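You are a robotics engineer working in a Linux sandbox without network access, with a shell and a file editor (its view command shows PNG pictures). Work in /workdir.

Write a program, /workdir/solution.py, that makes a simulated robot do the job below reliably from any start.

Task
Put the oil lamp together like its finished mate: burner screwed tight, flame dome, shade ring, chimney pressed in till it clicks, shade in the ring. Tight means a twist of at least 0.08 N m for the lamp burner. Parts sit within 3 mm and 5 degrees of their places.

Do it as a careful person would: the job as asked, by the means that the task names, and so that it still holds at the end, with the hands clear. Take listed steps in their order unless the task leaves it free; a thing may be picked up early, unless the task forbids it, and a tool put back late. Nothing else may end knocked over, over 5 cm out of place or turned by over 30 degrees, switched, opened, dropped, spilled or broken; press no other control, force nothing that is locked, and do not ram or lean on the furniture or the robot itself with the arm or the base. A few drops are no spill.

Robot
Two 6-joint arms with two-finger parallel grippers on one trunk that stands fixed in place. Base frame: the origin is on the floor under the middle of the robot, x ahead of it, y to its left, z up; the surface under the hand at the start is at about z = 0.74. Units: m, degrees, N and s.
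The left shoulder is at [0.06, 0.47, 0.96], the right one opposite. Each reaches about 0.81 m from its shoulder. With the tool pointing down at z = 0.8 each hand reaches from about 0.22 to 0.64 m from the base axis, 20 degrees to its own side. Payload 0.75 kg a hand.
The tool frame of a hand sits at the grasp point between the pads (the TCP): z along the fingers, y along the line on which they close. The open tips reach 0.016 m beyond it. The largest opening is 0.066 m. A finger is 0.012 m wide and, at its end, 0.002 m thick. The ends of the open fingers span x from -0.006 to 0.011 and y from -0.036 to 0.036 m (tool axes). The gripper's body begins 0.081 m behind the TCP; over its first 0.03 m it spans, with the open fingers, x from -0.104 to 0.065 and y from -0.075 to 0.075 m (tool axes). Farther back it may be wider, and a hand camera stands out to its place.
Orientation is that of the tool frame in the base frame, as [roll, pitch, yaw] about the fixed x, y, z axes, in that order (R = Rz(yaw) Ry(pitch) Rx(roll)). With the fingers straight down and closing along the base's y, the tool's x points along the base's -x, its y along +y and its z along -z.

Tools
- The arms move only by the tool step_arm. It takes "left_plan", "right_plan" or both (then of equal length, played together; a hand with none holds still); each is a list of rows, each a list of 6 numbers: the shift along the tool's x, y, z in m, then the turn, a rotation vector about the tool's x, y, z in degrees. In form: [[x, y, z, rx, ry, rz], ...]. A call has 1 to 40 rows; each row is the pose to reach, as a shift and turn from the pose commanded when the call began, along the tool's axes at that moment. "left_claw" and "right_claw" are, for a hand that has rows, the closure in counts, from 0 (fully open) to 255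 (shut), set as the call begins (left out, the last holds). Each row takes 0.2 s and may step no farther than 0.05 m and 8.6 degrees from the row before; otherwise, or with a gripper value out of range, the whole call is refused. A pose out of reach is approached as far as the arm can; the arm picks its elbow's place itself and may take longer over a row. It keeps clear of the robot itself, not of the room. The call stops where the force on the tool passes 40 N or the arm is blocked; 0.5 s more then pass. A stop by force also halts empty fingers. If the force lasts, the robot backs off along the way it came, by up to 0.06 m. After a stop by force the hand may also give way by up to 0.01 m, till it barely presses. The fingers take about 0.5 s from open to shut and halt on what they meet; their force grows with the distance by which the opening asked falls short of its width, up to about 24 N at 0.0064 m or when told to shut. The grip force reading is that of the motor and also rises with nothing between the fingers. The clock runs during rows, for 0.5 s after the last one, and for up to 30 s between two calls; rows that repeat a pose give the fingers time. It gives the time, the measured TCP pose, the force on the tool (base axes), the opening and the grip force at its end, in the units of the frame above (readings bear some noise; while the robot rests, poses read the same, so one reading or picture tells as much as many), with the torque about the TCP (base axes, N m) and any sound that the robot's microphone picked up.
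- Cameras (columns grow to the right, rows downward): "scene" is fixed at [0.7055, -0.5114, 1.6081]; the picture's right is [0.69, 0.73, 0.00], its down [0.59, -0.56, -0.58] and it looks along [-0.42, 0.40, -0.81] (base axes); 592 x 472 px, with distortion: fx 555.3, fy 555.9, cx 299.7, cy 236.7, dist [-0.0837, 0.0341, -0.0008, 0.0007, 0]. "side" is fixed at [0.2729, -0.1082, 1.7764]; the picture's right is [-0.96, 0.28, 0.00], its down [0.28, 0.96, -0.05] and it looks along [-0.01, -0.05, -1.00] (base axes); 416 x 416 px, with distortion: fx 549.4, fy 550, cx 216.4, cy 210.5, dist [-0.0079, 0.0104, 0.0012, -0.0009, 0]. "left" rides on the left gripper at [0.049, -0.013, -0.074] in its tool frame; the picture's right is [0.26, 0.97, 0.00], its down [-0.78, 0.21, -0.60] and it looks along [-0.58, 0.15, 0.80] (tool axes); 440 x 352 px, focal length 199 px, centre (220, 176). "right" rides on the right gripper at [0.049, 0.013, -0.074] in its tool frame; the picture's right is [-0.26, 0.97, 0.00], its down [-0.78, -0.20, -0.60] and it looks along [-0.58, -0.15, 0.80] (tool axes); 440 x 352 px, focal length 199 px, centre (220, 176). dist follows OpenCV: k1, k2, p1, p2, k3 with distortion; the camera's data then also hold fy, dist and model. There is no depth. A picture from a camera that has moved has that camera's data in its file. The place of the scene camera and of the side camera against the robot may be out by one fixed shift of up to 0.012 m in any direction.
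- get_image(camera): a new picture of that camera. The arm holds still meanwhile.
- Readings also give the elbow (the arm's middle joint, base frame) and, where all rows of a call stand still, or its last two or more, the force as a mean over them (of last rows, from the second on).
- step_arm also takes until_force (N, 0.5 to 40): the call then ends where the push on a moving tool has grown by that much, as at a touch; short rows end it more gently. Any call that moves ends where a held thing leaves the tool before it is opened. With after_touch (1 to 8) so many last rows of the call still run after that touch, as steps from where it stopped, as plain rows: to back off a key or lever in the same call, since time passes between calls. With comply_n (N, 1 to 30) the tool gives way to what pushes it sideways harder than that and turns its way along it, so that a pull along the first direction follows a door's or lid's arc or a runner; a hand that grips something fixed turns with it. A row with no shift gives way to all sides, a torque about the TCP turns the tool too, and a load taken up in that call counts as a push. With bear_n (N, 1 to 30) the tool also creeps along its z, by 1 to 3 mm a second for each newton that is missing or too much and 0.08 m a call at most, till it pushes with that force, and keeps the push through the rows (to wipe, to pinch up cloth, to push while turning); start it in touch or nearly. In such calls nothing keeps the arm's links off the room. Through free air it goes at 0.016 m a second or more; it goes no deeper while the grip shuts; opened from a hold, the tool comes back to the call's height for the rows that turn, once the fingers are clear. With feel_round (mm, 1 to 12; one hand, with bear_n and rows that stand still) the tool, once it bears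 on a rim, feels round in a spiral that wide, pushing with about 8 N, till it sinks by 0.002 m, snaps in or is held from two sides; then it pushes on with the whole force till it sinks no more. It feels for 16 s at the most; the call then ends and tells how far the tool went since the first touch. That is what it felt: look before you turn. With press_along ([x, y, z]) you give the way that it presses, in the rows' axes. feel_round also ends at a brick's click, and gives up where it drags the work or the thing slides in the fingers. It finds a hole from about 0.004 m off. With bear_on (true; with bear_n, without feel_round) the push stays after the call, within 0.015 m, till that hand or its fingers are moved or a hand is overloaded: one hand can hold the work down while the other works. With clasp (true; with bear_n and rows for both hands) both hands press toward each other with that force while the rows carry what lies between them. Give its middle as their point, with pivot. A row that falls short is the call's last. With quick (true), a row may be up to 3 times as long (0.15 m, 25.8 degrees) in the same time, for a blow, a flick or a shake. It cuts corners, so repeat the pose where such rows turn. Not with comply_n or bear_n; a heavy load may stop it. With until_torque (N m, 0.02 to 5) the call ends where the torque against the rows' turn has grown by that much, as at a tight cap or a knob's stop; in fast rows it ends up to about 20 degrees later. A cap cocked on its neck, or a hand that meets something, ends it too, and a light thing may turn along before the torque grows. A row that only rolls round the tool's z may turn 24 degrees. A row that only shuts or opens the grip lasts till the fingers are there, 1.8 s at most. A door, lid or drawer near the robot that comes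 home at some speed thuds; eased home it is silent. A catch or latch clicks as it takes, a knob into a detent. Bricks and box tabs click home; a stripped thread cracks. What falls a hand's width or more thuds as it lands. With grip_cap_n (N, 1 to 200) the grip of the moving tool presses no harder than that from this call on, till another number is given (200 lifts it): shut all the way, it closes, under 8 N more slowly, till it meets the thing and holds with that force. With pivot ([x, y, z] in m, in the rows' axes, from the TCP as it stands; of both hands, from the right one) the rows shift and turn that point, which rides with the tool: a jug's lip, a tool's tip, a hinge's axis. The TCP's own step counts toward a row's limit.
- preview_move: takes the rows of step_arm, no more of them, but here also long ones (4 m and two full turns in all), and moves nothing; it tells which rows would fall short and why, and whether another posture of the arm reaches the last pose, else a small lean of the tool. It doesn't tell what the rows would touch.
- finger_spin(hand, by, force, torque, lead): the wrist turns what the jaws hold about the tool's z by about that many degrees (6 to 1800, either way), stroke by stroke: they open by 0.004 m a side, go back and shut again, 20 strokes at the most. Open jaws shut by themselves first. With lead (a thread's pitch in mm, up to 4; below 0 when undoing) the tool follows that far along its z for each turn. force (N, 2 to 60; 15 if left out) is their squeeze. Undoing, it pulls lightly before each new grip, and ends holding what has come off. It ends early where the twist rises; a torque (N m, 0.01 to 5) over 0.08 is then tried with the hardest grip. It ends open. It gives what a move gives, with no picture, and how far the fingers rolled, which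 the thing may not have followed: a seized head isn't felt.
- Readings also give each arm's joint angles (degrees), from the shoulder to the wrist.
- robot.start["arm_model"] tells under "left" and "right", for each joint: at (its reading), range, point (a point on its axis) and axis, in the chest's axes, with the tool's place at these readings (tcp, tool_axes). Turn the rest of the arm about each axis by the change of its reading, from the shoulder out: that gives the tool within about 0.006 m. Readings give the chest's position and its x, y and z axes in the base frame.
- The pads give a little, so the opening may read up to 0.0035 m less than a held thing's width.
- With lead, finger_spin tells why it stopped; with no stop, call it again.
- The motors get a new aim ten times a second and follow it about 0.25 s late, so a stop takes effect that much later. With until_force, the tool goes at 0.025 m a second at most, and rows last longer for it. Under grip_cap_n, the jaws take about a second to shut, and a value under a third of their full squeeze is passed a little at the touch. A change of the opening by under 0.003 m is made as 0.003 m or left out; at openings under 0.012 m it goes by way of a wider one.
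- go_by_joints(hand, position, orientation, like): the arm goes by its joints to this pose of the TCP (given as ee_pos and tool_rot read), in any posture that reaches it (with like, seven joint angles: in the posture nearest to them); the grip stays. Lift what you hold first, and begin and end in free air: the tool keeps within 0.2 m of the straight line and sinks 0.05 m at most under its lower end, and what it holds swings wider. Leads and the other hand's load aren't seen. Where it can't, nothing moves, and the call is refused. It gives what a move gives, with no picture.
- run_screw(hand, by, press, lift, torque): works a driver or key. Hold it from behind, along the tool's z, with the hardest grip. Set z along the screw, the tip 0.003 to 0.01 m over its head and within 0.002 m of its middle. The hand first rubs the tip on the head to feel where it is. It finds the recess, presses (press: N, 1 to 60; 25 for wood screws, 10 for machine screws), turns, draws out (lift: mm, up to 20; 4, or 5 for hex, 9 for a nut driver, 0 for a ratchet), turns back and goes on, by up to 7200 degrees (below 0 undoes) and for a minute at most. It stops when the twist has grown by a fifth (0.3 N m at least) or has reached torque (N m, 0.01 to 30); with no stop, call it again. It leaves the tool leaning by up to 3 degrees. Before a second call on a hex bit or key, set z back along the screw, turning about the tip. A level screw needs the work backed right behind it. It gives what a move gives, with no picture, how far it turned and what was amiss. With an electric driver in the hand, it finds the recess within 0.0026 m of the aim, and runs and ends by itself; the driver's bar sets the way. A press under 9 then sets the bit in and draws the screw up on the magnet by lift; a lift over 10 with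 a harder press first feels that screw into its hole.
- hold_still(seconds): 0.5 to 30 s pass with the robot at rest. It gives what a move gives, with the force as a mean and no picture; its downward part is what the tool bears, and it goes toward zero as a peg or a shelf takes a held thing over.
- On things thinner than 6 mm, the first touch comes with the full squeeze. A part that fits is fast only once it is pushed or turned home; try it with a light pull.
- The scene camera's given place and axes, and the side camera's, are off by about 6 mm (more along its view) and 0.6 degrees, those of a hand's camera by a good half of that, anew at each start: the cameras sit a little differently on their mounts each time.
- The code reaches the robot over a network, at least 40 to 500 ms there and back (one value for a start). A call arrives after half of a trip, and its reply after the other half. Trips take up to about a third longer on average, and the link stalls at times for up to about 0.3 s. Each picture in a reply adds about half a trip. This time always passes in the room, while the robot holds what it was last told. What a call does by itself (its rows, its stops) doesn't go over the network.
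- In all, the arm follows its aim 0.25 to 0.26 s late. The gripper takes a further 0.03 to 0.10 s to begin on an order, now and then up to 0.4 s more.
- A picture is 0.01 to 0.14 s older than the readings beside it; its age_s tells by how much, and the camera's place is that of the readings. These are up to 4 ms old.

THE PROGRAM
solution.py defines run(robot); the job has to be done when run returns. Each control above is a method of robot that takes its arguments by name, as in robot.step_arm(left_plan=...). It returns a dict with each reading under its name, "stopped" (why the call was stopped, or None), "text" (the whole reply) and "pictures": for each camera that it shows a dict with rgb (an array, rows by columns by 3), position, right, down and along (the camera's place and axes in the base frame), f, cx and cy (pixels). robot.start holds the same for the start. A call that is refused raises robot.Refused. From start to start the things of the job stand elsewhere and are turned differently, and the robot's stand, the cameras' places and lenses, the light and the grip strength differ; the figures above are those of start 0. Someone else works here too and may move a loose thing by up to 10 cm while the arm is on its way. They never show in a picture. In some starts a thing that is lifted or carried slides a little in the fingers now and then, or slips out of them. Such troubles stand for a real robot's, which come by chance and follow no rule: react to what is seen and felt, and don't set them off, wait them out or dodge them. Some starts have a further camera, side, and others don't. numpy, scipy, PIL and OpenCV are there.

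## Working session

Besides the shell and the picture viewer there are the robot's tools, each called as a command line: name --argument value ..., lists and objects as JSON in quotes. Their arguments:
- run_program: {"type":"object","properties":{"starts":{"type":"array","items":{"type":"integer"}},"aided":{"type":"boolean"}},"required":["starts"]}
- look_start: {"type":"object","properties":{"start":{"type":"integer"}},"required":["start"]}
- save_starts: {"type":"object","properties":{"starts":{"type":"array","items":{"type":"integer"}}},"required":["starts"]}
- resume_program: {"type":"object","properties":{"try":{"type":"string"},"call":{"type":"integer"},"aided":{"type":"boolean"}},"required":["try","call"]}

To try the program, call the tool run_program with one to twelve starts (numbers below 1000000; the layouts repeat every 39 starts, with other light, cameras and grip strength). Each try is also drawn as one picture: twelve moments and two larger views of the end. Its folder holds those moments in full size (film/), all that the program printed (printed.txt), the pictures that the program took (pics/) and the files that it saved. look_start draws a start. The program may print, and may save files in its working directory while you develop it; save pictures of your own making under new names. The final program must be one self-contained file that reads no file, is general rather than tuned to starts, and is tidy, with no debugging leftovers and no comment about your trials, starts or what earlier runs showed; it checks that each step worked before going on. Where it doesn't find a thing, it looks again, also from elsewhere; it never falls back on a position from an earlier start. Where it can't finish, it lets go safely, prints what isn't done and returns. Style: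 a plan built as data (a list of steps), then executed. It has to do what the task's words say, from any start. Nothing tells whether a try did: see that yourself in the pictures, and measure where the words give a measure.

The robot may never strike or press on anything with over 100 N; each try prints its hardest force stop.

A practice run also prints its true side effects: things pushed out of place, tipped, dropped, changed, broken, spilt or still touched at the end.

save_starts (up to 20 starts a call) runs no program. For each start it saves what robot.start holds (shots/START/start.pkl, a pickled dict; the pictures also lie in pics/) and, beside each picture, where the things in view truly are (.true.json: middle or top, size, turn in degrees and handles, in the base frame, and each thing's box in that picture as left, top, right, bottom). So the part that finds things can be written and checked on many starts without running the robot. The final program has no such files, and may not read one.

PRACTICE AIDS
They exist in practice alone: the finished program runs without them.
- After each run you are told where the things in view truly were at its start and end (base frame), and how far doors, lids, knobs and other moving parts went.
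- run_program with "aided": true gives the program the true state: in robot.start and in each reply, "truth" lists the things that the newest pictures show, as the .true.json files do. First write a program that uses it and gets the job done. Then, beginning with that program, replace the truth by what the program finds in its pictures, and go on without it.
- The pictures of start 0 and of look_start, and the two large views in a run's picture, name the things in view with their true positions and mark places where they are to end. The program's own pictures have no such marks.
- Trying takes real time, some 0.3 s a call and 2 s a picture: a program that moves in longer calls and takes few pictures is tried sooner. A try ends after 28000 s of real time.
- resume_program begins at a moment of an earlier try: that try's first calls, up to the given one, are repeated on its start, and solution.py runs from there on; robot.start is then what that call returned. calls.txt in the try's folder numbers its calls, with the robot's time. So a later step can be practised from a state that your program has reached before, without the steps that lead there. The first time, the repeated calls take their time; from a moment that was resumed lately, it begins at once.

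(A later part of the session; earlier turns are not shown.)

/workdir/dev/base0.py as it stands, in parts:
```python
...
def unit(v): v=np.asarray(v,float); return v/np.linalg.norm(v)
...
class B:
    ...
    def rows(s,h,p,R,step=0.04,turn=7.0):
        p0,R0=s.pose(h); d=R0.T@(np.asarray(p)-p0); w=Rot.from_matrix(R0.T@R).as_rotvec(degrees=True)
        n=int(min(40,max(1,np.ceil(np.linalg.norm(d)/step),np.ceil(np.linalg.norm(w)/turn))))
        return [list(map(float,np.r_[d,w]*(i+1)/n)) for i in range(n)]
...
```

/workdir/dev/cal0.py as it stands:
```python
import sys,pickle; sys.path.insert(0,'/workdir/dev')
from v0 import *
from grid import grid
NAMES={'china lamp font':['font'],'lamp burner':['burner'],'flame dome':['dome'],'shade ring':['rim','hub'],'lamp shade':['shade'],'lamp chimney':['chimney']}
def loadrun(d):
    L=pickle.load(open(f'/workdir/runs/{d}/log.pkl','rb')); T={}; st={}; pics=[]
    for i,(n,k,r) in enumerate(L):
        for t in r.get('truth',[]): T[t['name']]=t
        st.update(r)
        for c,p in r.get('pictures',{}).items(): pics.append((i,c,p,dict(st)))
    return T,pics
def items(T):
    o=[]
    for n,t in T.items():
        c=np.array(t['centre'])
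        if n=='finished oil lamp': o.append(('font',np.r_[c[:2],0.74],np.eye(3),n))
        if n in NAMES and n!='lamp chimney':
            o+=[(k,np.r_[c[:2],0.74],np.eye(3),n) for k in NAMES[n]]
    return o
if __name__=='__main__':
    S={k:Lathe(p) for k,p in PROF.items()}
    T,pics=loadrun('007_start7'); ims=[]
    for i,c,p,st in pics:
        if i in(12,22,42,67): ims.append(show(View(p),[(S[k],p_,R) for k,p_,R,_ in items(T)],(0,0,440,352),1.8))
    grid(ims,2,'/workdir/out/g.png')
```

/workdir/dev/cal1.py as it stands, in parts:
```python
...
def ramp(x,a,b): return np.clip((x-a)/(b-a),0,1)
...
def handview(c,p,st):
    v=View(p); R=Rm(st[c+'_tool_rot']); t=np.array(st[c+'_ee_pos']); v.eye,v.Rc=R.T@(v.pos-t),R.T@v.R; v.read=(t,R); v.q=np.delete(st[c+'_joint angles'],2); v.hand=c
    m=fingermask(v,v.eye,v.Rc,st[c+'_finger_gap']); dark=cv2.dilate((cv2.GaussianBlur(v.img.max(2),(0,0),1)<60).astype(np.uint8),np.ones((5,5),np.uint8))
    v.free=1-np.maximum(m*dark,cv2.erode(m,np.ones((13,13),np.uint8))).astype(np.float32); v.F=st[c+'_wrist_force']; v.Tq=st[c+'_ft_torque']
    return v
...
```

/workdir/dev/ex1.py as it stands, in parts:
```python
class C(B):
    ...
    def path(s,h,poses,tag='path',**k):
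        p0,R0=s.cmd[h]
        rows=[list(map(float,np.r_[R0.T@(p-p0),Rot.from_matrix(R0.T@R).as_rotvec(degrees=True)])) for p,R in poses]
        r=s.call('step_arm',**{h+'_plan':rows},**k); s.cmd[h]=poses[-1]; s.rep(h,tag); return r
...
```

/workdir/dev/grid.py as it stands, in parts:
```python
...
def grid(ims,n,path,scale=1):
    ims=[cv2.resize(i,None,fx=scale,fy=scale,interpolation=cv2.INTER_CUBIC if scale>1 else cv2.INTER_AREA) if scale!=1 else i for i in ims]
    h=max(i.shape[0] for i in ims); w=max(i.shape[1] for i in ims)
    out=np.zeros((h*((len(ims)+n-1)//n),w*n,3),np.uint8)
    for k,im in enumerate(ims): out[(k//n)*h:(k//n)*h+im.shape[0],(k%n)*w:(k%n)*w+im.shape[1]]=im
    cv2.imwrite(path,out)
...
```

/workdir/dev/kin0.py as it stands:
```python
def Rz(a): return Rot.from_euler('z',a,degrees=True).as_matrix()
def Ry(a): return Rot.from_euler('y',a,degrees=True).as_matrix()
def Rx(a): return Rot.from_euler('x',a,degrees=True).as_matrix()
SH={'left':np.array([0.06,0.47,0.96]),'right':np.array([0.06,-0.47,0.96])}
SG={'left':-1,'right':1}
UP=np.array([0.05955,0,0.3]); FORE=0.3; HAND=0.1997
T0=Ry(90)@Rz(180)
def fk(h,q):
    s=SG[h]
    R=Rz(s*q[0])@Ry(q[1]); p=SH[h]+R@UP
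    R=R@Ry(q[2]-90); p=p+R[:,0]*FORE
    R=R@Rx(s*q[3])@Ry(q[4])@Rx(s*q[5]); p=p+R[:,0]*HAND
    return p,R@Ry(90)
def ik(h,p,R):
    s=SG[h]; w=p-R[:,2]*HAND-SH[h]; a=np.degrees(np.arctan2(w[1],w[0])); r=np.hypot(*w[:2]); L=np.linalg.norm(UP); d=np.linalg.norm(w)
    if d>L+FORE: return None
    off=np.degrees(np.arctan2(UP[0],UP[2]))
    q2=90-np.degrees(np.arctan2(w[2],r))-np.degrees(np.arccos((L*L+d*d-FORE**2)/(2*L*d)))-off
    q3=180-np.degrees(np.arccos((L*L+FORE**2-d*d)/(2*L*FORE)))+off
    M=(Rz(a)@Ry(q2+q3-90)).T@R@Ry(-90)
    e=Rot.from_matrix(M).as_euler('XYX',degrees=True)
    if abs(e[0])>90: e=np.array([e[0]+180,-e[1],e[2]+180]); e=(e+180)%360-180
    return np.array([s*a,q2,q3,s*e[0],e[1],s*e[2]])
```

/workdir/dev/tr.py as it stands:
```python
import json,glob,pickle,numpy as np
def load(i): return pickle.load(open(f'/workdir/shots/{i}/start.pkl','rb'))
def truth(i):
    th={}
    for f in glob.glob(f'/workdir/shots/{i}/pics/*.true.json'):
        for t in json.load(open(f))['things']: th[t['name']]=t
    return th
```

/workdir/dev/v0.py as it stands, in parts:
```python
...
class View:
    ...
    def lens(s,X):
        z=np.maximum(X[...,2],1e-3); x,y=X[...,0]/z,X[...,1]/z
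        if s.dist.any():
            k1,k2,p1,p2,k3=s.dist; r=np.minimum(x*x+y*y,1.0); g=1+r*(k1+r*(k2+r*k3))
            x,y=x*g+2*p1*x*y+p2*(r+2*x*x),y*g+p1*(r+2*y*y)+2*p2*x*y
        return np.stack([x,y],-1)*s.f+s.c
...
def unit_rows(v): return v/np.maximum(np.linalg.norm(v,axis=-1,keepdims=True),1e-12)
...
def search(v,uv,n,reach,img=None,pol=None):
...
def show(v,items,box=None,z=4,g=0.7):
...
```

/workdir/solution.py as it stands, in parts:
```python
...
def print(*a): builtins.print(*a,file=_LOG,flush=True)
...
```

View /workdir/start0/pics/000_scene.png

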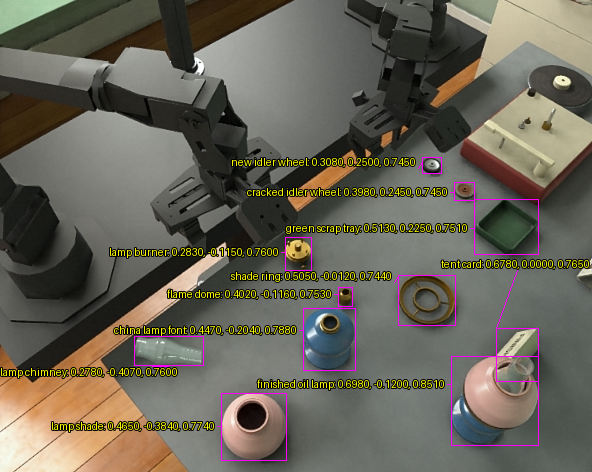

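View /workdir/start0/pics/000_side.png

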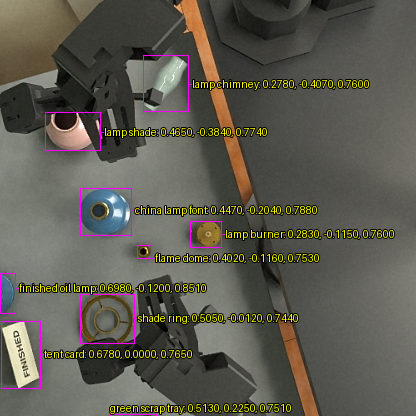

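```bash
cd /workdir; cat solution.py | sed -n '/^def run/,$p'; python3 - <<'E'
import pickle,numpy as np
np.set_printoptions(linewidth=220,suppress=True,precision=2)
D=pickle.load(open('runs/009_start0/fr.pkl','rb'))
print(len(D))
for d in D[:40]:
    r,z,el,k,c0,c1,q0,q1,pose,F,T,oor=d
    print(r,z,el,k,'dc',c1-c0,'dq',q1-q0,'e',q1-c1,oor)
E
```

```text
def run(robot):
    b=C(robot); h='right'; rng=np.random.default_rng(int(robot.start['right_ee_pos'][0]*1e4)); D=[]
    b.gbj('left',SH['left']+[0.25,-0.05,0.1],tool(0,80))
    for r,z,el in [(0.3,0.92,90),(0.4,0.92,90),(0.48,0.92,90),(0.55,0.92,90),(0.45,1.04,90),(0.55,1.04,65),(0.58,0.92,65),(0.66,0.92,45),(0.55,0.92,20)]:
        p=SH[h]+[r*np.cos(.9),r*np.sin(.9),0]; p[2]=z; R=tool(51.6,el)
        try: b.gbj(h,p,R)
        except robot.Refused: continue
        q0=ik(h,p,R); c=q0.copy()
        for k in range(14):
            c1=q0+rng.choice([-1,1],6)*np.array([1,1.5,1.5,1.5,1.5,1.5])*rng.uniform(0.8,1.2,6) if k%2==0 else c+np.sign(c-q0)*rng.uniform(0.1,0.6,6)
            qp=b.qm(h); pp=b.q(h); n=3 if k%2==0 else 1
            b.path(h,[fk(h,c+(c1-c)*t) for t in np.arange(1,n+1)/n]+[fk(h,c1)]*(k%4>1))
            D.append((r,z,el,k,c,c1,qp,b.qm(h),b.pose(h),b.r[h+'_wrist_force'],b.r[h+'_ft_torque'],'reach' in b.r['text'])); c=c1
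    pickle.dump(D,open('fr.pkl','wb'))
126
0.3 0.92 90 0 dc [ 0.83 -1.41 -1.62  1.72 -1.47  1.65] dq [ 0.9 -0.3 -0.5  1.6 -1.9  1.1] e [ 0.    1.23  1.03 -0.22 -0.06 -0.12] False
0.3 0.92 90 1 dc [ 0.2  -0.51 -0.21  0.53 -0.45  0.45] dq [ 0.  -0.3 -0.5  0.6 -0.4  0.2] e [-0.2   1.43  0.74 -0.14 -0.01 -0.36] False
0.3 0.92 90 2 dc [-0.17  0.2   3.53 -3.58  0.52 -0.63] dq [-0.1 -0.2  2.8 -3.2  0.4 -0.5] e [-0.13  1.03  0.01  0.24 -0.13 -0.23] False
0.3 0.92 90 3 dc [ 0.49 -0.38  0.36 -0.37 -0.44  0.2 ] dq [ 0.4  0.   0.4 -0.6 -0.3  0.3] e [-0.21  1.42  0.06  0.    0.01 -0.13] False
0.3 0.92 90 4 dc [-0.51  3.36 -0.4   0.32  0.17 -0.41] dq [0.  2.3 0.  0.1 0.2 0. ] e [ 0.29  0.36  0.46 -0.22  0.04  0.27] False
0.3 0.92 90 5 dc [ 0.27  0.19  0.13 -0.26 -0.51  0.11] dq [ 0.   0.3 -0.1  0.  -0.3  0. ] e [0.02 0.46 0.23 0.04 0.25 0.16] False
0.3 0.92 90 6 dc [-0.29 -0.15 -3.47  2.97  0.82 -0.14] dq [-0.3  0.  -3.1  2.7  0.7 -0.4] e [ 0.01  0.62  0.6  -0.23  0.13 -0.09] False
0.3 0.92 90 7 dc [ 0.31  0.44 -0.38  0.24 -0.58  0.14] dq [ 0.1  0.1 -0.5  0.4 -0.3  0. ] e [-0.2   0.27  0.48 -0.07  0.41 -0.23] False
0.3 0.92 90 8 dc [-2.17 -3.48  0.54 -0.35  0.72 -0.14] dq [-1.7 -2.4  0.1 -0.3  0.1  0.2] e [ 0.27  1.35  0.04 -0.02 -0.22  0.1 ] False
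0.3 0.92 90 9 dc [-0.25 -0.21 -0.5   0.14 -0.47  0.57] dq [-0.3 -0.2 -0.1  0.2  0.   0.3] e [ 0.22  1.36  0.43  0.05  0.25 -0.17] False
0.3 0.92 90 10 dc [ 0.45  3.28  3.49  0.08  0.   -3.07] dq [ 0.2  1.9  3.1 -0.1  0.  -2.6] e [-0.03 -0.02  0.04 -0.14  0.25  0.3 ] False
0.3 0.92 90 11 dc [-0.6   0.6   0.56  0.35 -0.37 -0.28] dq [-0.3  1.   0.6  0.5 -0.6 -0.4] e [0.27 0.38 0.09 0.01 0.01 0.18] False
0.3 0.92 90 12 dc [ 0.44 -3.53 -3.23 -0.28  0.29  3.21] dq [ 0.  -2.8 -2.5 -0.1  0.4  2.5] e [-0.17  1.11  0.82  0.19  0.12 -0.53] False
0.3 0.92 90 13 dc [-0.4  -0.56 -0.26  0.4  -0.31  0.12] dq [ 0.  -0.8 -0.1  0.1 -0.2  0.4] e [ 0.23  0.88  0.98 -0.1   0.23 -0.25] False
0.4 0.92 90 0 dc [-0.97 -1.41 -1.79 -1.76 -1.65 -1.6 ] dq [-0.8  0.  -1.8 -1.4 -1.4 -1.9] e [ 0.01  1.55  0.97  0.36  0.03 -0.07] False
0.4 0.92 90 1 dc [-0.32 -0.45 -0.57 -0.2  -0.12 -0.22] dq [-0.2 -0.5 -0.5 -0.2  0.  -0.1] e [0.13 1.5  1.05 0.36 0.15 0.05] False
0.4 0.92 90 2 dc [2.21 0.66 0.86 3.65 0.46 3.2 ] dq [1.7 0.  0.1 3.3 0.1 2.5] e [-0.38  0.84  0.29  0.01 -0.2  -0.65] False
0.4 0.92 90 3 dc [ 0.52 -0.42 -0.23  0.46 -0.15  0.58] dq [ 0.5 -0.1  0.   0.2  0.2  0.9] e [-0.4   1.16  0.52 -0.25  0.15 -0.33] False
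0.4 0.92 90 4 dc [-2.37  0.03  0.49 -3.67 -0.11 -0.37] dq [-1.9  0.   0.  -3.2 -0.1 -0.2] e [ 0.07  1.14  0.03  0.22  0.16 -0.17] False
0.4 0.92 90 5 dc [-0.21 -0.55 -0.32 -0.38 -0.14  0.35] dq [-0.1 -0.2  0.  -0.6 -0.2  0.4] e [ 0.18  1.48  0.36  0.    0.11 -0.12] False
0.4 0.92 90 6 dc [ 0.29  0.51  0.08  3.69  3.42 -0.53] dq [ 0.3 -0.1  0.1  3.3  3.2 -0.2] e [ 0.19  0.87  0.37 -0.39 -0.11  0.22] False
0.4 0.92 90 7 dc [-0.44 -0.58 -0.6   0.15  0.55  0.58] dq [-0.1  0.  -0.3  0.4  0.6  0.5] e [ 0.53  1.45  0.67 -0.14 -0.07  0.13] False
0.4 0.92 90 8 dc [ 0.4   0.88  3.62 -0.3  -3.5  -3.79] dq [-0.1  0.   3.2  0.1 -3.4 -3.8] e [0.03 0.57 0.25 0.26 0.03 0.13] False
0.4 0.92 90 9 dc [-0.33 -0.3   0.2   0.18 -0.11 -0.25] dq [-0.2  0.   0.   0.   0.  -0.4] e [ 0.16  0.87  0.05  0.08  0.14 -0.02] False
0.4 0.92 90 10 dc [ 0.13  0.25 -3.23 -3.48 -0.24  3.48] dq [ 0.   0.  -2.3 -3.3 -0.4  3.4] e [ 0.03  0.62  0.99  0.26 -0.02 -0.1 ] False
0.4 0.92 90 11 dc [-0.51 -0.5  -0.11 -0.41 -0.44  0.31] dq [-0.3  0.  -0.4 -0.7 -0.4  0.2] e [ 0.25  1.12  0.7  -0.02  0.01 -0.21] False
0.4 0.92 90 12 dc [ 2.65  3.4   0.26  3.4   3.78 -3.27] dq [ 2.5  2.5  0.   3.1  3.6 -2.8] e [ 0.09  0.22  0.44 -0.32 -0.16  0.25] False
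0.4 0.92 90 13 dc [ 0.55  0.3  -0.43  0.17  0.34 -0.38] dq [ 0.2  0.3  0.   0.5  0.1 -0.5] e [-0.26  0.22  0.86  0.01 -0.4   0.13] False
0.48 0.92 90 0 dc [-1.06 -1.51  1.58 -1.58  1.71 -1.33] dq [-1.1  0.   0.6 -1.6  1.9 -1.1] e [ 0.1   1.66  0.01  0.18 -0.15 -0.14] False
0.48 0.92 90 1 dc [-0.36 -0.12  0.37 -0.38  0.11 -0.37] dq [-0.1  0.   0.7 -0.5  0.1 -0.1] e [ 0.36  1.78  0.34  0.06 -0.16  0.13] False
0.48 0.92 90 2 dc [ 2.43  3.17 -3.25  0.48 -0.6   0.21] dq [ 2.1  1.5 -2.6  0.1 -0.3  0.1] e [ 0.03  0.11  0.99 -0.32  0.13  0.02] False
0.48 0.92 90 3 dc [ 0.28  0.48 -0.42 -0.11  0.57 -0.54] dq [ 0.2  0.4 -0.2  0.4  0.  -0.2] e [-0.05  0.03  1.21  0.19 -0.44  0.36] False
0.48 0.92 90 4 dc [-2.17 -3.49  3.02  3.01 -3.25  0.8 ] dq [-2.1 -1.6  1.9  2.8 -2.6  0. ] e [ 0.03  1.92  0.09 -0.02  0.21 -0.44] False
0.48 0.92 90 5 dc [-0.39 -0.15  0.29  0.24 -0.37 -0.2 ] dq [-0.3  0.   0.2  0.2 -0.4  0. ] e [ 0.12  2.08 -0.   -0.06  0.18 -0.23] False
0.48 0.92 90 6 dc [ 2.31  2.94 -0.18 -3.3   3.14  2.73] dq [ 2.1  0.8  0.6 -3.2  2.2  2.5] e [-0.09 -0.06  0.77  0.03 -0.77 -0.46] False
0.48 0.92 90 7 dc [ 0.33  0.49  0.5  -0.21  0.38  0.3 ] dq [ 0.2  0.7  0.1 -0.3  0.9  0.6] e [-0.21  0.15  0.38 -0.06 -0.25 -0.17] False
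0.48 0.92 90 8 dc [-2.26 -3.22 -0.34  0.42 -3.27  0.01] dq [-2.1 -1.3 -0.1  0.6 -2.6  0. ] e [-0.05  2.07  0.62  0.12  0.42 -0.18] False
0.48 0.92 90 9 dc [-0.37 -0.35  0.35 -0.52 -0.23  0.43] dq [-0.1 -0.5  0.  -0.6 -0.3  0.2] e [ 0.22  1.92  0.27  0.05  0.36 -0.41] False
0.48 0.92 90 10 dc [ 2.14  0.41 -3.5   3.32  3.36 -3.38] dq [ 1.9 -0.1 -3.3  3.   3.4 -2.8] e [-0.02  1.4   0.47 -0.28  0.4   0.17] False
0.48 0.92 90 11 dc [ 0.58 -0.16 -0.56  0.47  0.44 -0.23] dq [ 0.4  0.   0.   0.6  0.  -0.4] e [-0.2   1.57  1.03 -0.15 -0.04  0.  ] False
```

```bash
cd /workdir/dev; cat > /tmp/a.py <<'E'
import sys; sys.path.insert(0,'/workdir/dev')
import pickle,numpy as np
from scipy.spatial.transform import Rotation as Rot
exec(open('/workdir/dev/kin0.py').read())
np.set_printoptions(linewidth=220,suppress=True,precision=2)
for run in ('009_start0','009_start1018'):
    D=pickle.load(open(f'/workdir/runs/{run}/fr.pkl','rb'))
    E=[];prev=None;rows=[]
    for d in D:
        r,z,el,k,c0,c1,q0,q1,pose,F,T,oor=d
        q=ik('right',*pose); E.append(q-q1)
        if k>0 and not oor: rows.append((r,z,el,k,c1-c0,q-prev,q-c1,prev-c0,fk('right',q)[0]-fk('right',prev)[0]))
        prev=q
    print(run,'ik-vs-read',np.mean(E,0),np.std(E,0))
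    for j in range(6):
        for s in (1,-1):
            big=[x[6][j] for x in rows if x[4][j]*s>2]; sm=[x[6][j] for x in rows if x[3]%2 and x[5][j]*s>0.15]
            print(j+1,s,'big',len(big),np.mean(big).round(2),np.std(big).round(2),'small',len(sm),np.mean(sm).round(2),np.std(sm).round(2))
    for j in (0,1,2,4):
      for s in (1,-1):
        print(j+1,s,[(x[0],round(float(x[6][j]),2)) for x in rows if x[4][j]*s>1.9 and x[2]==90])
E
python3 /tmp/a.py
```

```text
009_start0 ik-vs-read [ 0.01 -0.01  0.02 -0.   -0.06  0.04] [0.04 0.04 0.06 0.06 0.05 0.07]
1 1 big 16 -0.07 0.13 small 21 -0.15 0.13
1 -1 big 16 0.15 0.12 small 22 0.21 0.11
2 1 big 16 0.2 0.17 small 19 0.29 0.16
2 -1 big 14 1.82 0.3 small 14 1.65 0.33
3 1 big 10 0.29 0.22 small 11 0.44 0.33
3 -1 big 11 0.87 0.26 small 19 0.71 0.26
4 1 big 17 -0.18 0.25 small 25 0.01 0.23
4 -1 big 15 0.14 0.22 small 21 0.0 0.17
5 1 big 12 -0.27 0.27 small 16 -0.03 0.38
5 -1 big 11 0.17 0.1 small 27 0.1 0.23
6 1 big 15 -0.21 0.32 small 27 -0.05 0.23
6 -1 big 13 0.12 0.17 small 16 0.0 0.26
1 1 [(0.4, -0.37), (0.4, 0.08), (0.48, 0.07), (0.48, -0.11), (0.48, -0.01), (0.55, 0.08), (0.55, 0.06), (0.55, -0.17), (0.45, -0.04), (0.45, -0.13), (0.45, -0.17)]
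1 -1 [(0.3, 0.32), (0.4, 0.07), (0.48, 0.1), (0.48, -0.07), (0.55, 0.06), (0.55, 0.12), (0.45, 0.1), (0.45, 0.34)]
2 1 [(0.3, 0.3), (0.3, -0.01), (0.4, 0.22), (0.48, 0.1), (0.48, -0.02), (0.55, 0.32), (0.55, 0.2), (0.45, 0.31)]
2 -1 [(0.3, 1.29), (0.3, 1.06), (0.48, 1.93), (0.48, 2.07), (0.55, 2.02), (0.55, 1.93), (0.55, 2.18), (0.45, 1.73)]
3 1 [(0.3, -0.02), (0.3, 0.04), (0.4, 0.22), (0.48, 0.09), (0.55, 0.64), (0.45, 0.21)]
3 -1 [(0.3, 0.69), (0.3, 0.81), (0.4, 1.0), (0.48, 1.02), (0.48, 0.5), (0.55, 1.14), (0.45, 0.72)]
5 1 [(0.4, -0.17), (0.4, -0.18), (0.48, -0.77), (0.48, 0.3), (0.55, -0.66), (0.55, -0.43), (0.45, -0.29), (0.45, -0.31)]
5 -1 [(0.4, 0.03), (0.48, 0.13), (0.48, 0.33), (0.55, 0.1), (0.45, 0.3), (0.45, 0.18)]
009_start1018 ik-vs-read [-0.01 -0.01  0.02 -0.   -0.06  0.04] [0.03 0.04 0.06 0.07 0.06 0.06]
1 1 big 15 -0.16 0.09 small 17 -0.15 0.07
1 -1 big 17 0.14 0.09 small 20 0.13 0.09
2 1 big 13 0.32 0.15 small 19 0.33 0.18
2 -1 big 14 1.8 0.37 small 17 1.8 0.32
3 1 big 12 0.04 0.22 small 15 0.07 0.14
3 -1 big 15 0.94 0.19 small 20 0.82 0.22
4 1 big 13 -0.25 0.15 small 23 -0.02 0.26
4 -1 big 14 0.23 0.16 small 21 0.11 0.12
5 1 big 11 -0.27 0.19 small 20 -0.03 0.17
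5 -1 big 15 0.32 0.21 small 18 0.12 0.22
6 1 big 14 -0.34 0.13 small 14 -0.22 0.21
6 -1 big 11 0.15 0.19 small 28 0.07 0.23
1 1 [(0.3, -0.31), (0.3, -0.19), (0.4, -0.28), (0.48, -0.02), (0.55, -0.12), (0.55, -0.26), (0.45, -0.08), (0.45, -0.15), (0.45, -0.16)]
1 -1 [(0.3, 0.17), (0.3, 0.24), (0.4, 0.22), (0.4, 0.04), (0.48, 0.13), (0.48, 0.1), (0.55, 0.18), (0.45, 0.07), (0.45, 0.14)]
2 1 [(0.3, -0.05), (0.4, 0.23), (0.48, 0.47), (0.55, 0.55), (0.45, 0.22), (0.45, 0.3), (0.45, 0.38)]
2 -1 [(0.3, 1.19), (0.3, 1.05), (0.4, 1.61), (0.4, 1.58), (0.48, 2.12), (0.55, 1.92), (0.55, 2.14), (0.45, 1.69), (0.45, 1.64)]
3 1 [(0.3, 0.09), (0.4, 0.09), (0.4, -0.1), (0.48, 0.21), (0.55, 0.58), (0.55, -0.16), (0.45, -0.12)]
3 -1 [(0.3, 0.93), (0.3, 0.87), (0.4, 0.92), (0.4, 0.9), (0.48, 1.11), (0.55, 1.3), (0.55, 0.95), (0.45, 0.9), (0.45, 0.84)]
5 1 [(0.3, -0.22), (0.4, -0.34), (0.48, -0.43), (0.55, -0.4), (0.45, -0.14)]
5 -1 [(0.3, 0.56), (0.3, 0.09), (0.4, 0.1), (0.4, 0.3), (0.48, 0.47), (0.55, 0.29), (0.45, 0.07), (0.45, -0.03)]
```

```bash
cd /workdir/dev; cat zo.py; cat > /tmp/a.py <<'E'
import sys; sys.path.insert(0,'/workdir/dev')
from cal1 import *
import json
PR=json.load(open('/workdir/out/prof.json'))
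out=pickle.load(open('/workdir/out/cams2.pkl','rb'))
print(type(out),len(out))
best={}
for o in out:
    v=o[2]
    for k,p,R,n in o[3]:
        c=(p+[0,0,0.02]-v.pos)@v.R; uv=v.lens(c)
        if c[2]>0 and 40<uv[0]<400 and 40<uv[1]<310 and v.free[int(uv[1]),int(uv[0])]: best.setdefault(k,[]).append((np.linalg.norm(c),o[0],o[1],uv,v))
ims=[]
for k,n in (('burner',4),('hub',2)):
    for d,run,i,uv,v in sorted(best[k],key=lambda t:t[0])[:n]:
        print(k,round(d,3),run,i); r=(0.04 if k=='burner' else 0.065)*199/d
        ims.append(cv2.resize(show(v,[],(uv[0]-r,uv[1]-r,uv[0]+r,uv[1]+r),4),(400,400)))
grid(ims,3,'/workdir/out/g.png')
E
python3 /tmp/a.py
```

```text
from cal1 import *
out=pickle.load(open('/workdir/out/cams.pkl','rb'))
def crop(run,i,c,half,S=None,size=420):
    o=[o for o in out if o[0][:3]==run and o[1]==i][0]; v=o[2]
    it=[t for t in o[3] if t[3].endswith(c[0])][0]; P=it[1]+[0,0,c[1]]; u=v.project(P); h=half*v.f[0]/((P-v.pos)@v.R)[2]
    return show(v,[(S[k],p,R) for k,p,R,n in o[3] if n==it[3]] if S else [],np.r_[u-h,u+h],size/2/h,0.65)
if __name__=='__main__':
    L=[('007',7,('burner',.02),.03),('007',12,('burner',.02),.03),('007',17,('burner',.02),.03),('005',41,('burner',.025),.03),
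       ('005',21,('font',.09),.025),('003',26,('font',.093),.025),('007',77,('lamp',.105),.04),('007',72,('lamp',.105),.04)]
    grid([crop(*l) for l in L],4,'/workdir/out/g.png')
<class 'list'> 110
burner 0.123 007_start7 17
burner 0.133 007_start7 12
burner 0.133 007_start7 22
burner 0.138 003_start0 10
hub 0.096 007_start7 47
hub 0.113 007_start7 42
```

View /workdir/out/g.png

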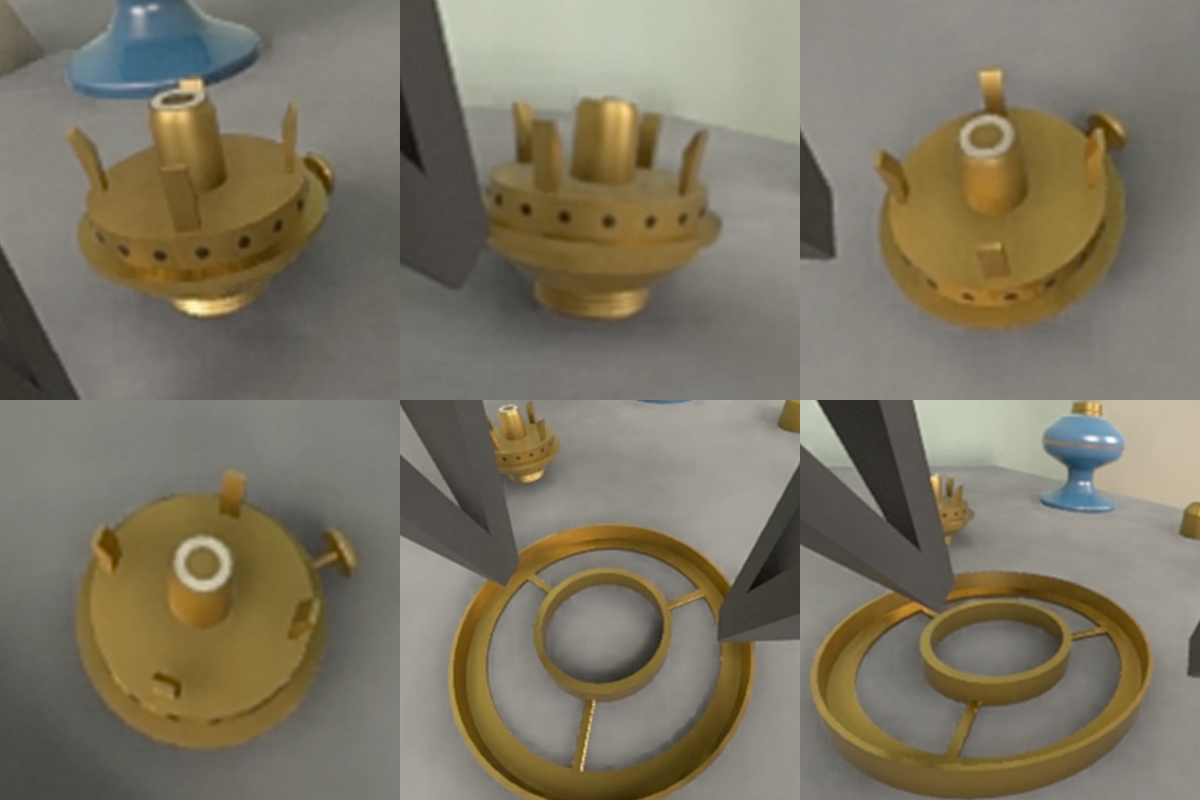

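```bash
cd /workdir/dev; cat fing.py | head -50; cat > /tmp/a.py <<'E'
import sys; sys.path.insert(0,'/workdir/dev')
from cal1 import *
import tr
ims=[]
for i,c in ((3,'right'),(8,'right'),(5,'left'),(9,'left')):
    st=tr.load(i); v=handview(c,st['pictures'][c],st); print(v.eye.round(4),v.Rc.round(3).tolist(),v.f,v.c,st['pictures'][c].keys())
    ims.append(show(v,[],(0,0,440,352),1.5,0.5))
grid(ims,2,'/workdir/out/g.png')
E
python3 /tmp/a.py
```

```text
from cal0 import *
from scipy.optimize import minimize
from scipy import ndimage as ni
def Rm(r): return Rot.from_euler('xyz',r,degrees=True).as_matrix()
D=[]
for ri,run in enumerate(['008_start27','008_start25']):
    T,pics=loadrun(run)
    for i,c,p,st in pics[4:14]:
        v=View(p); R=Rm(st[c+'_tool_rot']); t=np.array(st[c+'_ee_pos'])
        g=cv2.GaussianBlur(v.img.max(2),(0,0),0.7); m=g<75
        lab,n=ni.label(m); keep=[k for k in range(1,n+1) if (lab[-1]==k).any() or (lab[200:,0]==k).any() or (lab[200:,-1]==k).any()]; m=np.isin(lab,keep)
        D.append((ri*2+(c=='left'),R.T@(v.pos-t),R.T@v.R,st[c+'_finger_gap'],m,v))
for d in D[:2]+D[10:12]: print(np.round(d[1],4),np.round(d[2].T,4).tolist(),d[5].f)
Z=np.array([16,-30,-45,-60,-75.])
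def mask(sec,eye,Rc,gap,v):
    im=np.zeros((352,440),np.uint8)
    for s in(-1,1):
        Q=[np.array([[x,s*(gap*500+y),z] for x in q[:2] for y in(0,q[2])])/1000 for q,z in zip(sec,Z)]
        for a,b in zip(Q,Q[1:]):
            X=(np.vstack([a,b])-eye)@Rc; X[:,2]=np.maximum(X[:,2],0.004)
            cv2.fillConvexPoly(im,cv2.convexHull((v.lens(X)*16).astype(np.int32)),1,8,4)
    return im
W=[np.where(ni.binary_closing(np.pad(d[4],45,mode='edge'),np.ones((3,3)),iterations=1)[45:-45,45:-45],1,0) for d in D]
def holes(m):
    lab,n=ni.label(~m); return (lab>0)&(lab!=lab[5,220])
W=[(~holes(d[4]))*np.where(np.arange(352)[:,None]<220,3,0.5) for d in D]
def cost(x):
    sec=x[:15].reshape(5,3); o=x[15:].reshape(4,3)
    return sum(((mask(sec,d[1]+o[d[0]]/1000,d[2],d[3],d[5])!=d[4])*w).sum() for d,w in zip(D,W))+20*(o**2).sum()
x=np.r_[-6,6,2,-15,20,15,-18,28,18,-18,30,20,-18,28,22,np.zeros(12)].astype(float)
c=cost(x); rng=np.random.default_rng(0)
for sg in(2,1,0.5,0.25):
  for it in range(1500):
    y=x+rng.normal(size=27)*sg*(rng.random(27)<0.12); cy=cost(y)
    if cy<c: x,c=y,cy
print(c,np.round(x[:15].reshape(5,3),1),np.round(x[15:].reshape(4,3),1))
ims=[]
for d in D[:10:3]+D[11::2][:4]:
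    im=(255*(d[5].rgb[...,::-1]/255.)**.6).astype(np.uint8).copy(); m=mask(x[:15].reshape(5,3),d[1]+x[15:].reshape(4,3)[d[0]]/1000,d[2],d[3],d[5])
    cv2.drawContours(im,cv2.findContours(m,0,1)[0],-1,(0,0,255)); ims.append(im)
grid(ims,4,'/workdir/out/g.png')
[ 0.0495  0.0139 -0.0735] [[-0.255, -0.777, -0.575], [0.967, -0.204, -0.153], [0.002, -0.595, 0.804]] [198.6 198.6] [219.5 175.5] dict_keys(['position', 'right', 'down', 'along', 'f', 'cx', 'cy', 'age_s', 'rgb'])
[ 0.05    0.0126 -0.0736] [[-0.256, -0.776, -0.576], [0.967, -0.206, -0.152], [-0.001, -0.596, 0.803]] [198.6 198.6] [219.5 175.5] dict_keys(['position', 'right', 'down', 'along', 'f', 'cx', 'cy', 'age_s', 'rgb'])
[ 0.0494 -0.0136 -0.0741] [[0.257, -0.776, -0.576], [0.966, 0.206, 0.154], [-0.001, -0.596, 0.803]] [198.6 198.6] [219.5 175.5] dict_keys(['position', 'right', 'down', 'along', 'f', 'cx', 'cy', 'age_s', 'rgb'])
[ 0.0495 -0.0123 -0.0741] [[0.256, -0.776, -0.576], [0.967, 0.205, 0.153], [-0.001, -0.596, 0.803]] [198.6 198.6] [219.5 175.5] dict_keys(['position', 'right', 'down', 'along', 'f', 'cx', 'cy', 'age_s', 'rgb'])
```

View /workdir/out/g.png

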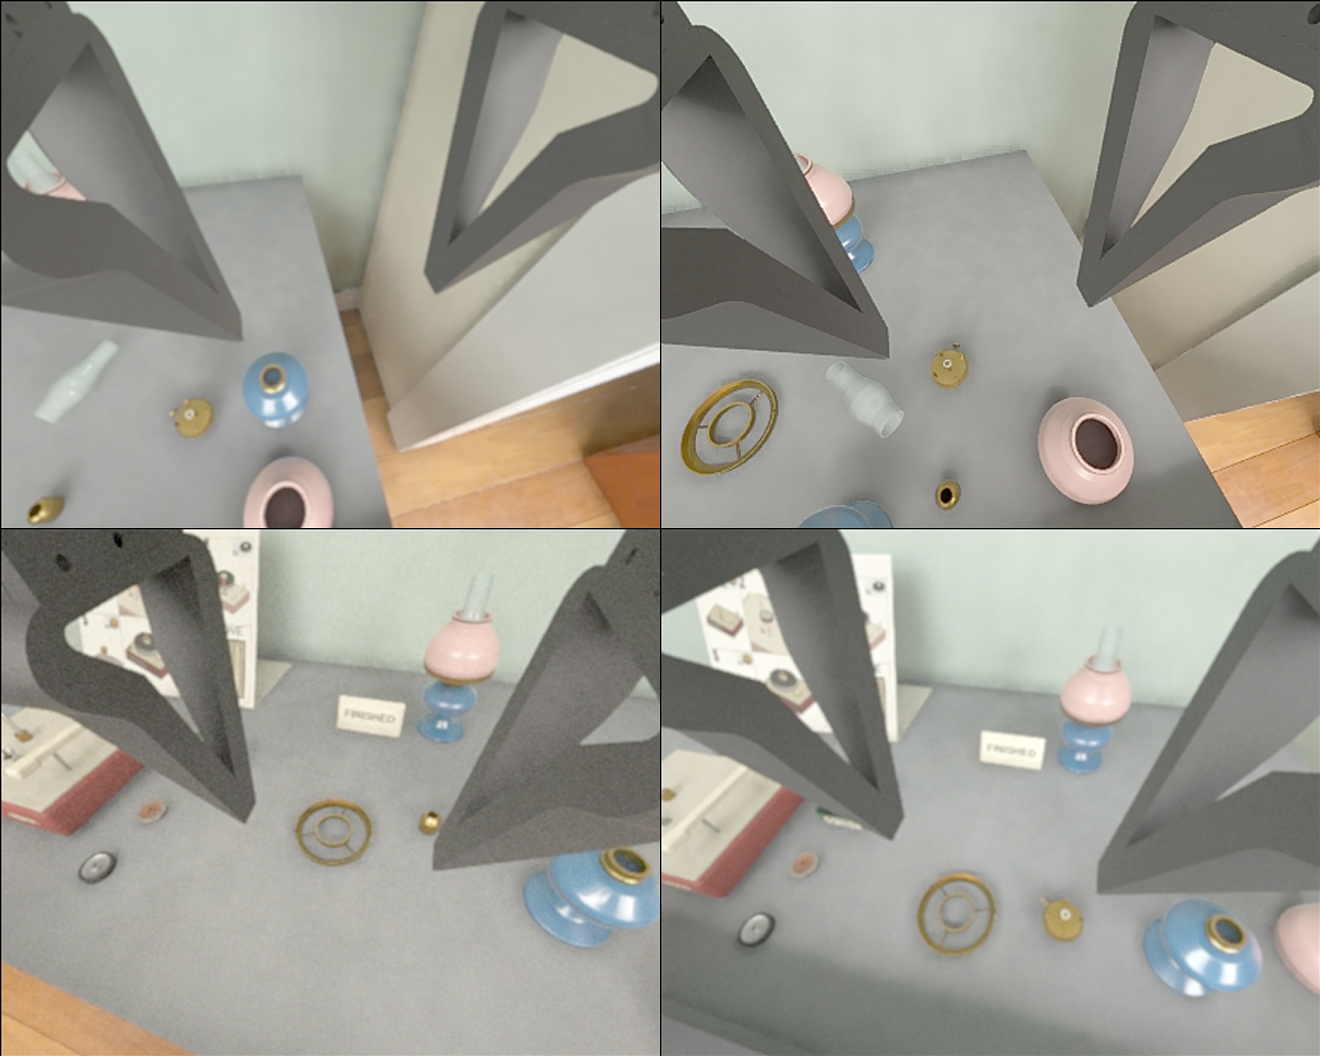

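```bash
cd /workdir/dev; cat > fing2.py <<'E'
from cal1 import *
import tr
from scipy.optimize import least_squares
from scipy.sparse import lil_matrix
np.set_printoptions(linewidth=200,suppress=True,precision=2)
D=[]
for i in range(40):
    st=tr.load(i)
    for c in('left','right'):
        v=handview(c,st['pictures'][c],st); v.free[:]=1; v.gap=st[c+'_finger_gap']; v.c_=c; v.dark=-np.log(v.img.mean(2)+10); D.append(v)
for c in('left','right'):
    E=np.array([v.eye for v in D if v.c_==c])*1e3; print(c,E.mean(0),E.std(0),np.array([v.Rc for v in D if v.c_==c]).mean(0).T.round(4).tolist(),np.std([v.f[0] for v in D]),np.std([v.gap for v in D]))
def segs(g,gap):
    x0,x1,t,z,X0,X1,T=g; h=gap*500; o=[]
    for s in(-1,1):
        a,b,c,d,e=[x0,s*h,z],[x1,s*h,z],[x1,s*(h+t),z],[X0,s*h,-20],[X1,s*(h+T),-20]
        for P,Q,n in((a,d,24),(a,b,4),(b,c,2),(c,e,24)):
            P,Q=np.array(P),np.array(Q); u=((np.arange(n)+1)/(n+1))[:,None]; o.append(np.c_[P+(Q-P)*u,np.tile(unit(Q-P),(n,1)),np.tile([6,s*(h+4),0],(n,1))])
    return np.vstack(o)/1000
def proj(v,X,m): return v.lens((X-v.eye-m[:3]/1000)@(rv(np.radians(m[3:]))@v.Rc))
def meas(v,g,m,reach):
    S=segs(g,v.gap); uv=proj(v,S[:,:3],m); t=unit_rows(proj(v,S[:,:3]+S[:,3:6]*.1,m)-uv); n=np.c_[t[:,1],-t[:,0]]; n*=np.sign(((uv-proj(v,S[:,6:],m))*n).sum(1))[:,None]
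    d,s,ok=search(v,uv,n,reach,v.dark); return uv+n*d[:,None],n,ramp(s,0.03,0.12)
g=np.array([3.7,9.7,3,16,-3.9,17.9,16.]); M=np.zeros((len(D),6))
for rep,reach in enumerate((24,20,14,8,5,3,2,2)):
    Z=[meas(v,g,m,reach) for v,m in zip(D,M)]
    def res(k,g,m): return ((proj(D[k],segs(g,D[k].gap)[:,:3],m)-Z[k][0])*Z[k][1]).sum(1)
    for it in range(4):
        H=np.zeros((7+6*len(D),)*2); b=np.zeros(len(H)); allr=[]
        for k in range(len(D)):
            r=res(k,g,M[k]); J=np.column_stack([(res(k,g+e*1e-3,M[k])-r)*1e3 for e in np.eye(7)]+[(res(k,g,M[k]+e*1e-3)-r)*1e3 for e in np.eye(6)])
            w=Z[k][2]/(1+(r/(reach*.25))**2)/max(reach*.4,1)**2; ix=np.r_[:7,7+6*k:13+6*k]; H[np.ix_(ix,ix)]+=J.T@(J*w[:,None]); b[ix]-=J.T@(w*r)
            P=1/np.array([3,3,3,.3,.3,.3])**2; H[ix[7:],ix[7:]]+=P; b[ix[7:]]-=P*M[k]; allr.append((abs(r)<0.7).mean())
        H[3,3]+=1e4; H[:7,:7]+=np.eye(7)*(1e-2 if rep>1 else 3)
        x=np.linalg.solve(H,b); g=g+x[:7]; M=M+x[7:].reshape(-1,6)
    print(reach,g,M.mean(0),M.std(0),np.mean(allr).round(2),np.min(allr).round(2))
print(M[::2].mean(0),M[1::2].mean(0),abs(M).max(0),np.sort(allr)[:10])
ims=[]
for k in list(np.argsort(allr)[:2])+[5,20]:
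    v=D[k]; im=cv2.resize((255*(v.rgb[...,::-1]/255.)**.5).astype(np.uint8)[120:,60:400],None,fx=2,fy=2,interpolation=cv2.INTER_CUBIC)
    for u in proj(v,segs(g,v.gap)[:,:3],M[k]): cv2.circle(im,(int(((u[0]-60)*2+.5)*8),int(((u[1]-120)*2+.5)*8)),6,(0,0,255),-1,cv2.LINE_AA,3)
    ims.append(im)
grid(ims,2,'/workdir/out/g.png')
E
python3 fing2.py
```

```text
left [ 48.72 -13.16 -74.15] [0.71 0.93 0.14] [[0.2561, 0.9666, -0.0], [-0.7757, 0.2055, -0.5967], [-0.5768, 0.1529, 0.8025]] 2.842170943040401e-14 6.887488656978153e-05
right [ 48.86  12.85 -73.59] [0.92 0.82 0.16] [[-0.2557, 0.9667, -0.0002], [-0.7758, -0.2053, -0.5966], [-0.5768, -0.1524, 0.8025]] 2.842170943040401e-14 6.887488656978153e-05
24 [ 0.66  8.9   3.28 16.   -6.31 16.92 16.59] [ 0.36  0.29  0.26  0.    0.01 -0.02] [2.2  2.   1.9  0.03 0.03 0.05] 0.47 0.02
20 [-0.4   8.82  2.26 16.   -6.69 16.46 16.66] [ 0.06  0.31  0.18  0.    0.   -0.02] [2.53 2.17 2.13 0.04 0.03 0.06] 0.59 0.08
14 [-0.56  8.97  1.66 16.   -6.84 16.83 15.52] [-0.    0.32  0.29  0.    0.   -0.02] [2.63 2.21 2.56 0.06 0.04 0.07] 0.68 0.3
8 [-0.57  9.1   1.47 16.   -6.94 17.53 13.61] [-0.    0.32  0.47 -0.    0.   -0.01] [2.69 2.24 2.97 0.12 0.05 0.12] 0.75 0.39
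5 [-0.56  9.22  1.35 15.99 -7.03 17.87 12.66] [-0.    0.31  0.6  -0.01  0.   -0.01] [2.69 2.28 3.13 0.21 0.08 0.15] 0.79 0.54
3 [-0.54  9.27  1.3  15.99 -7.17 18.05 12.12] [-0.    0.3   0.68 -0.01  0.   -0.01] [2.65 2.36 3.21 0.33 0.14 0.17] 0.83 0.61
2 [-0.46  9.32  1.3  15.99 -7.37 17.89 12.78] [-0.    0.29  0.81 -0.02  0.01 -0.01] [2.66 2.32 3.19 0.28 0.14 0.17] 0.82 0.57
2 [-0.45  9.32  1.32 15.99 -7.41 17.84 12.95] [-0.    0.29  0.81 -0.02  0.01 -0.01] [2.66 2.32 3.18 0.27 0.14 0.17] 0.82 0.57
[ 0.52  1.3   0.78  0.23  0.04 -0.04] [-0.52 -0.72  0.84 -0.26 -0.03  0.01] [8.77 5.34 8.5  0.49 0.4  0.51] [0.57 0.67 0.68 0.69 0.69 0.71 0.72 0.75 0.77 0.77]
```

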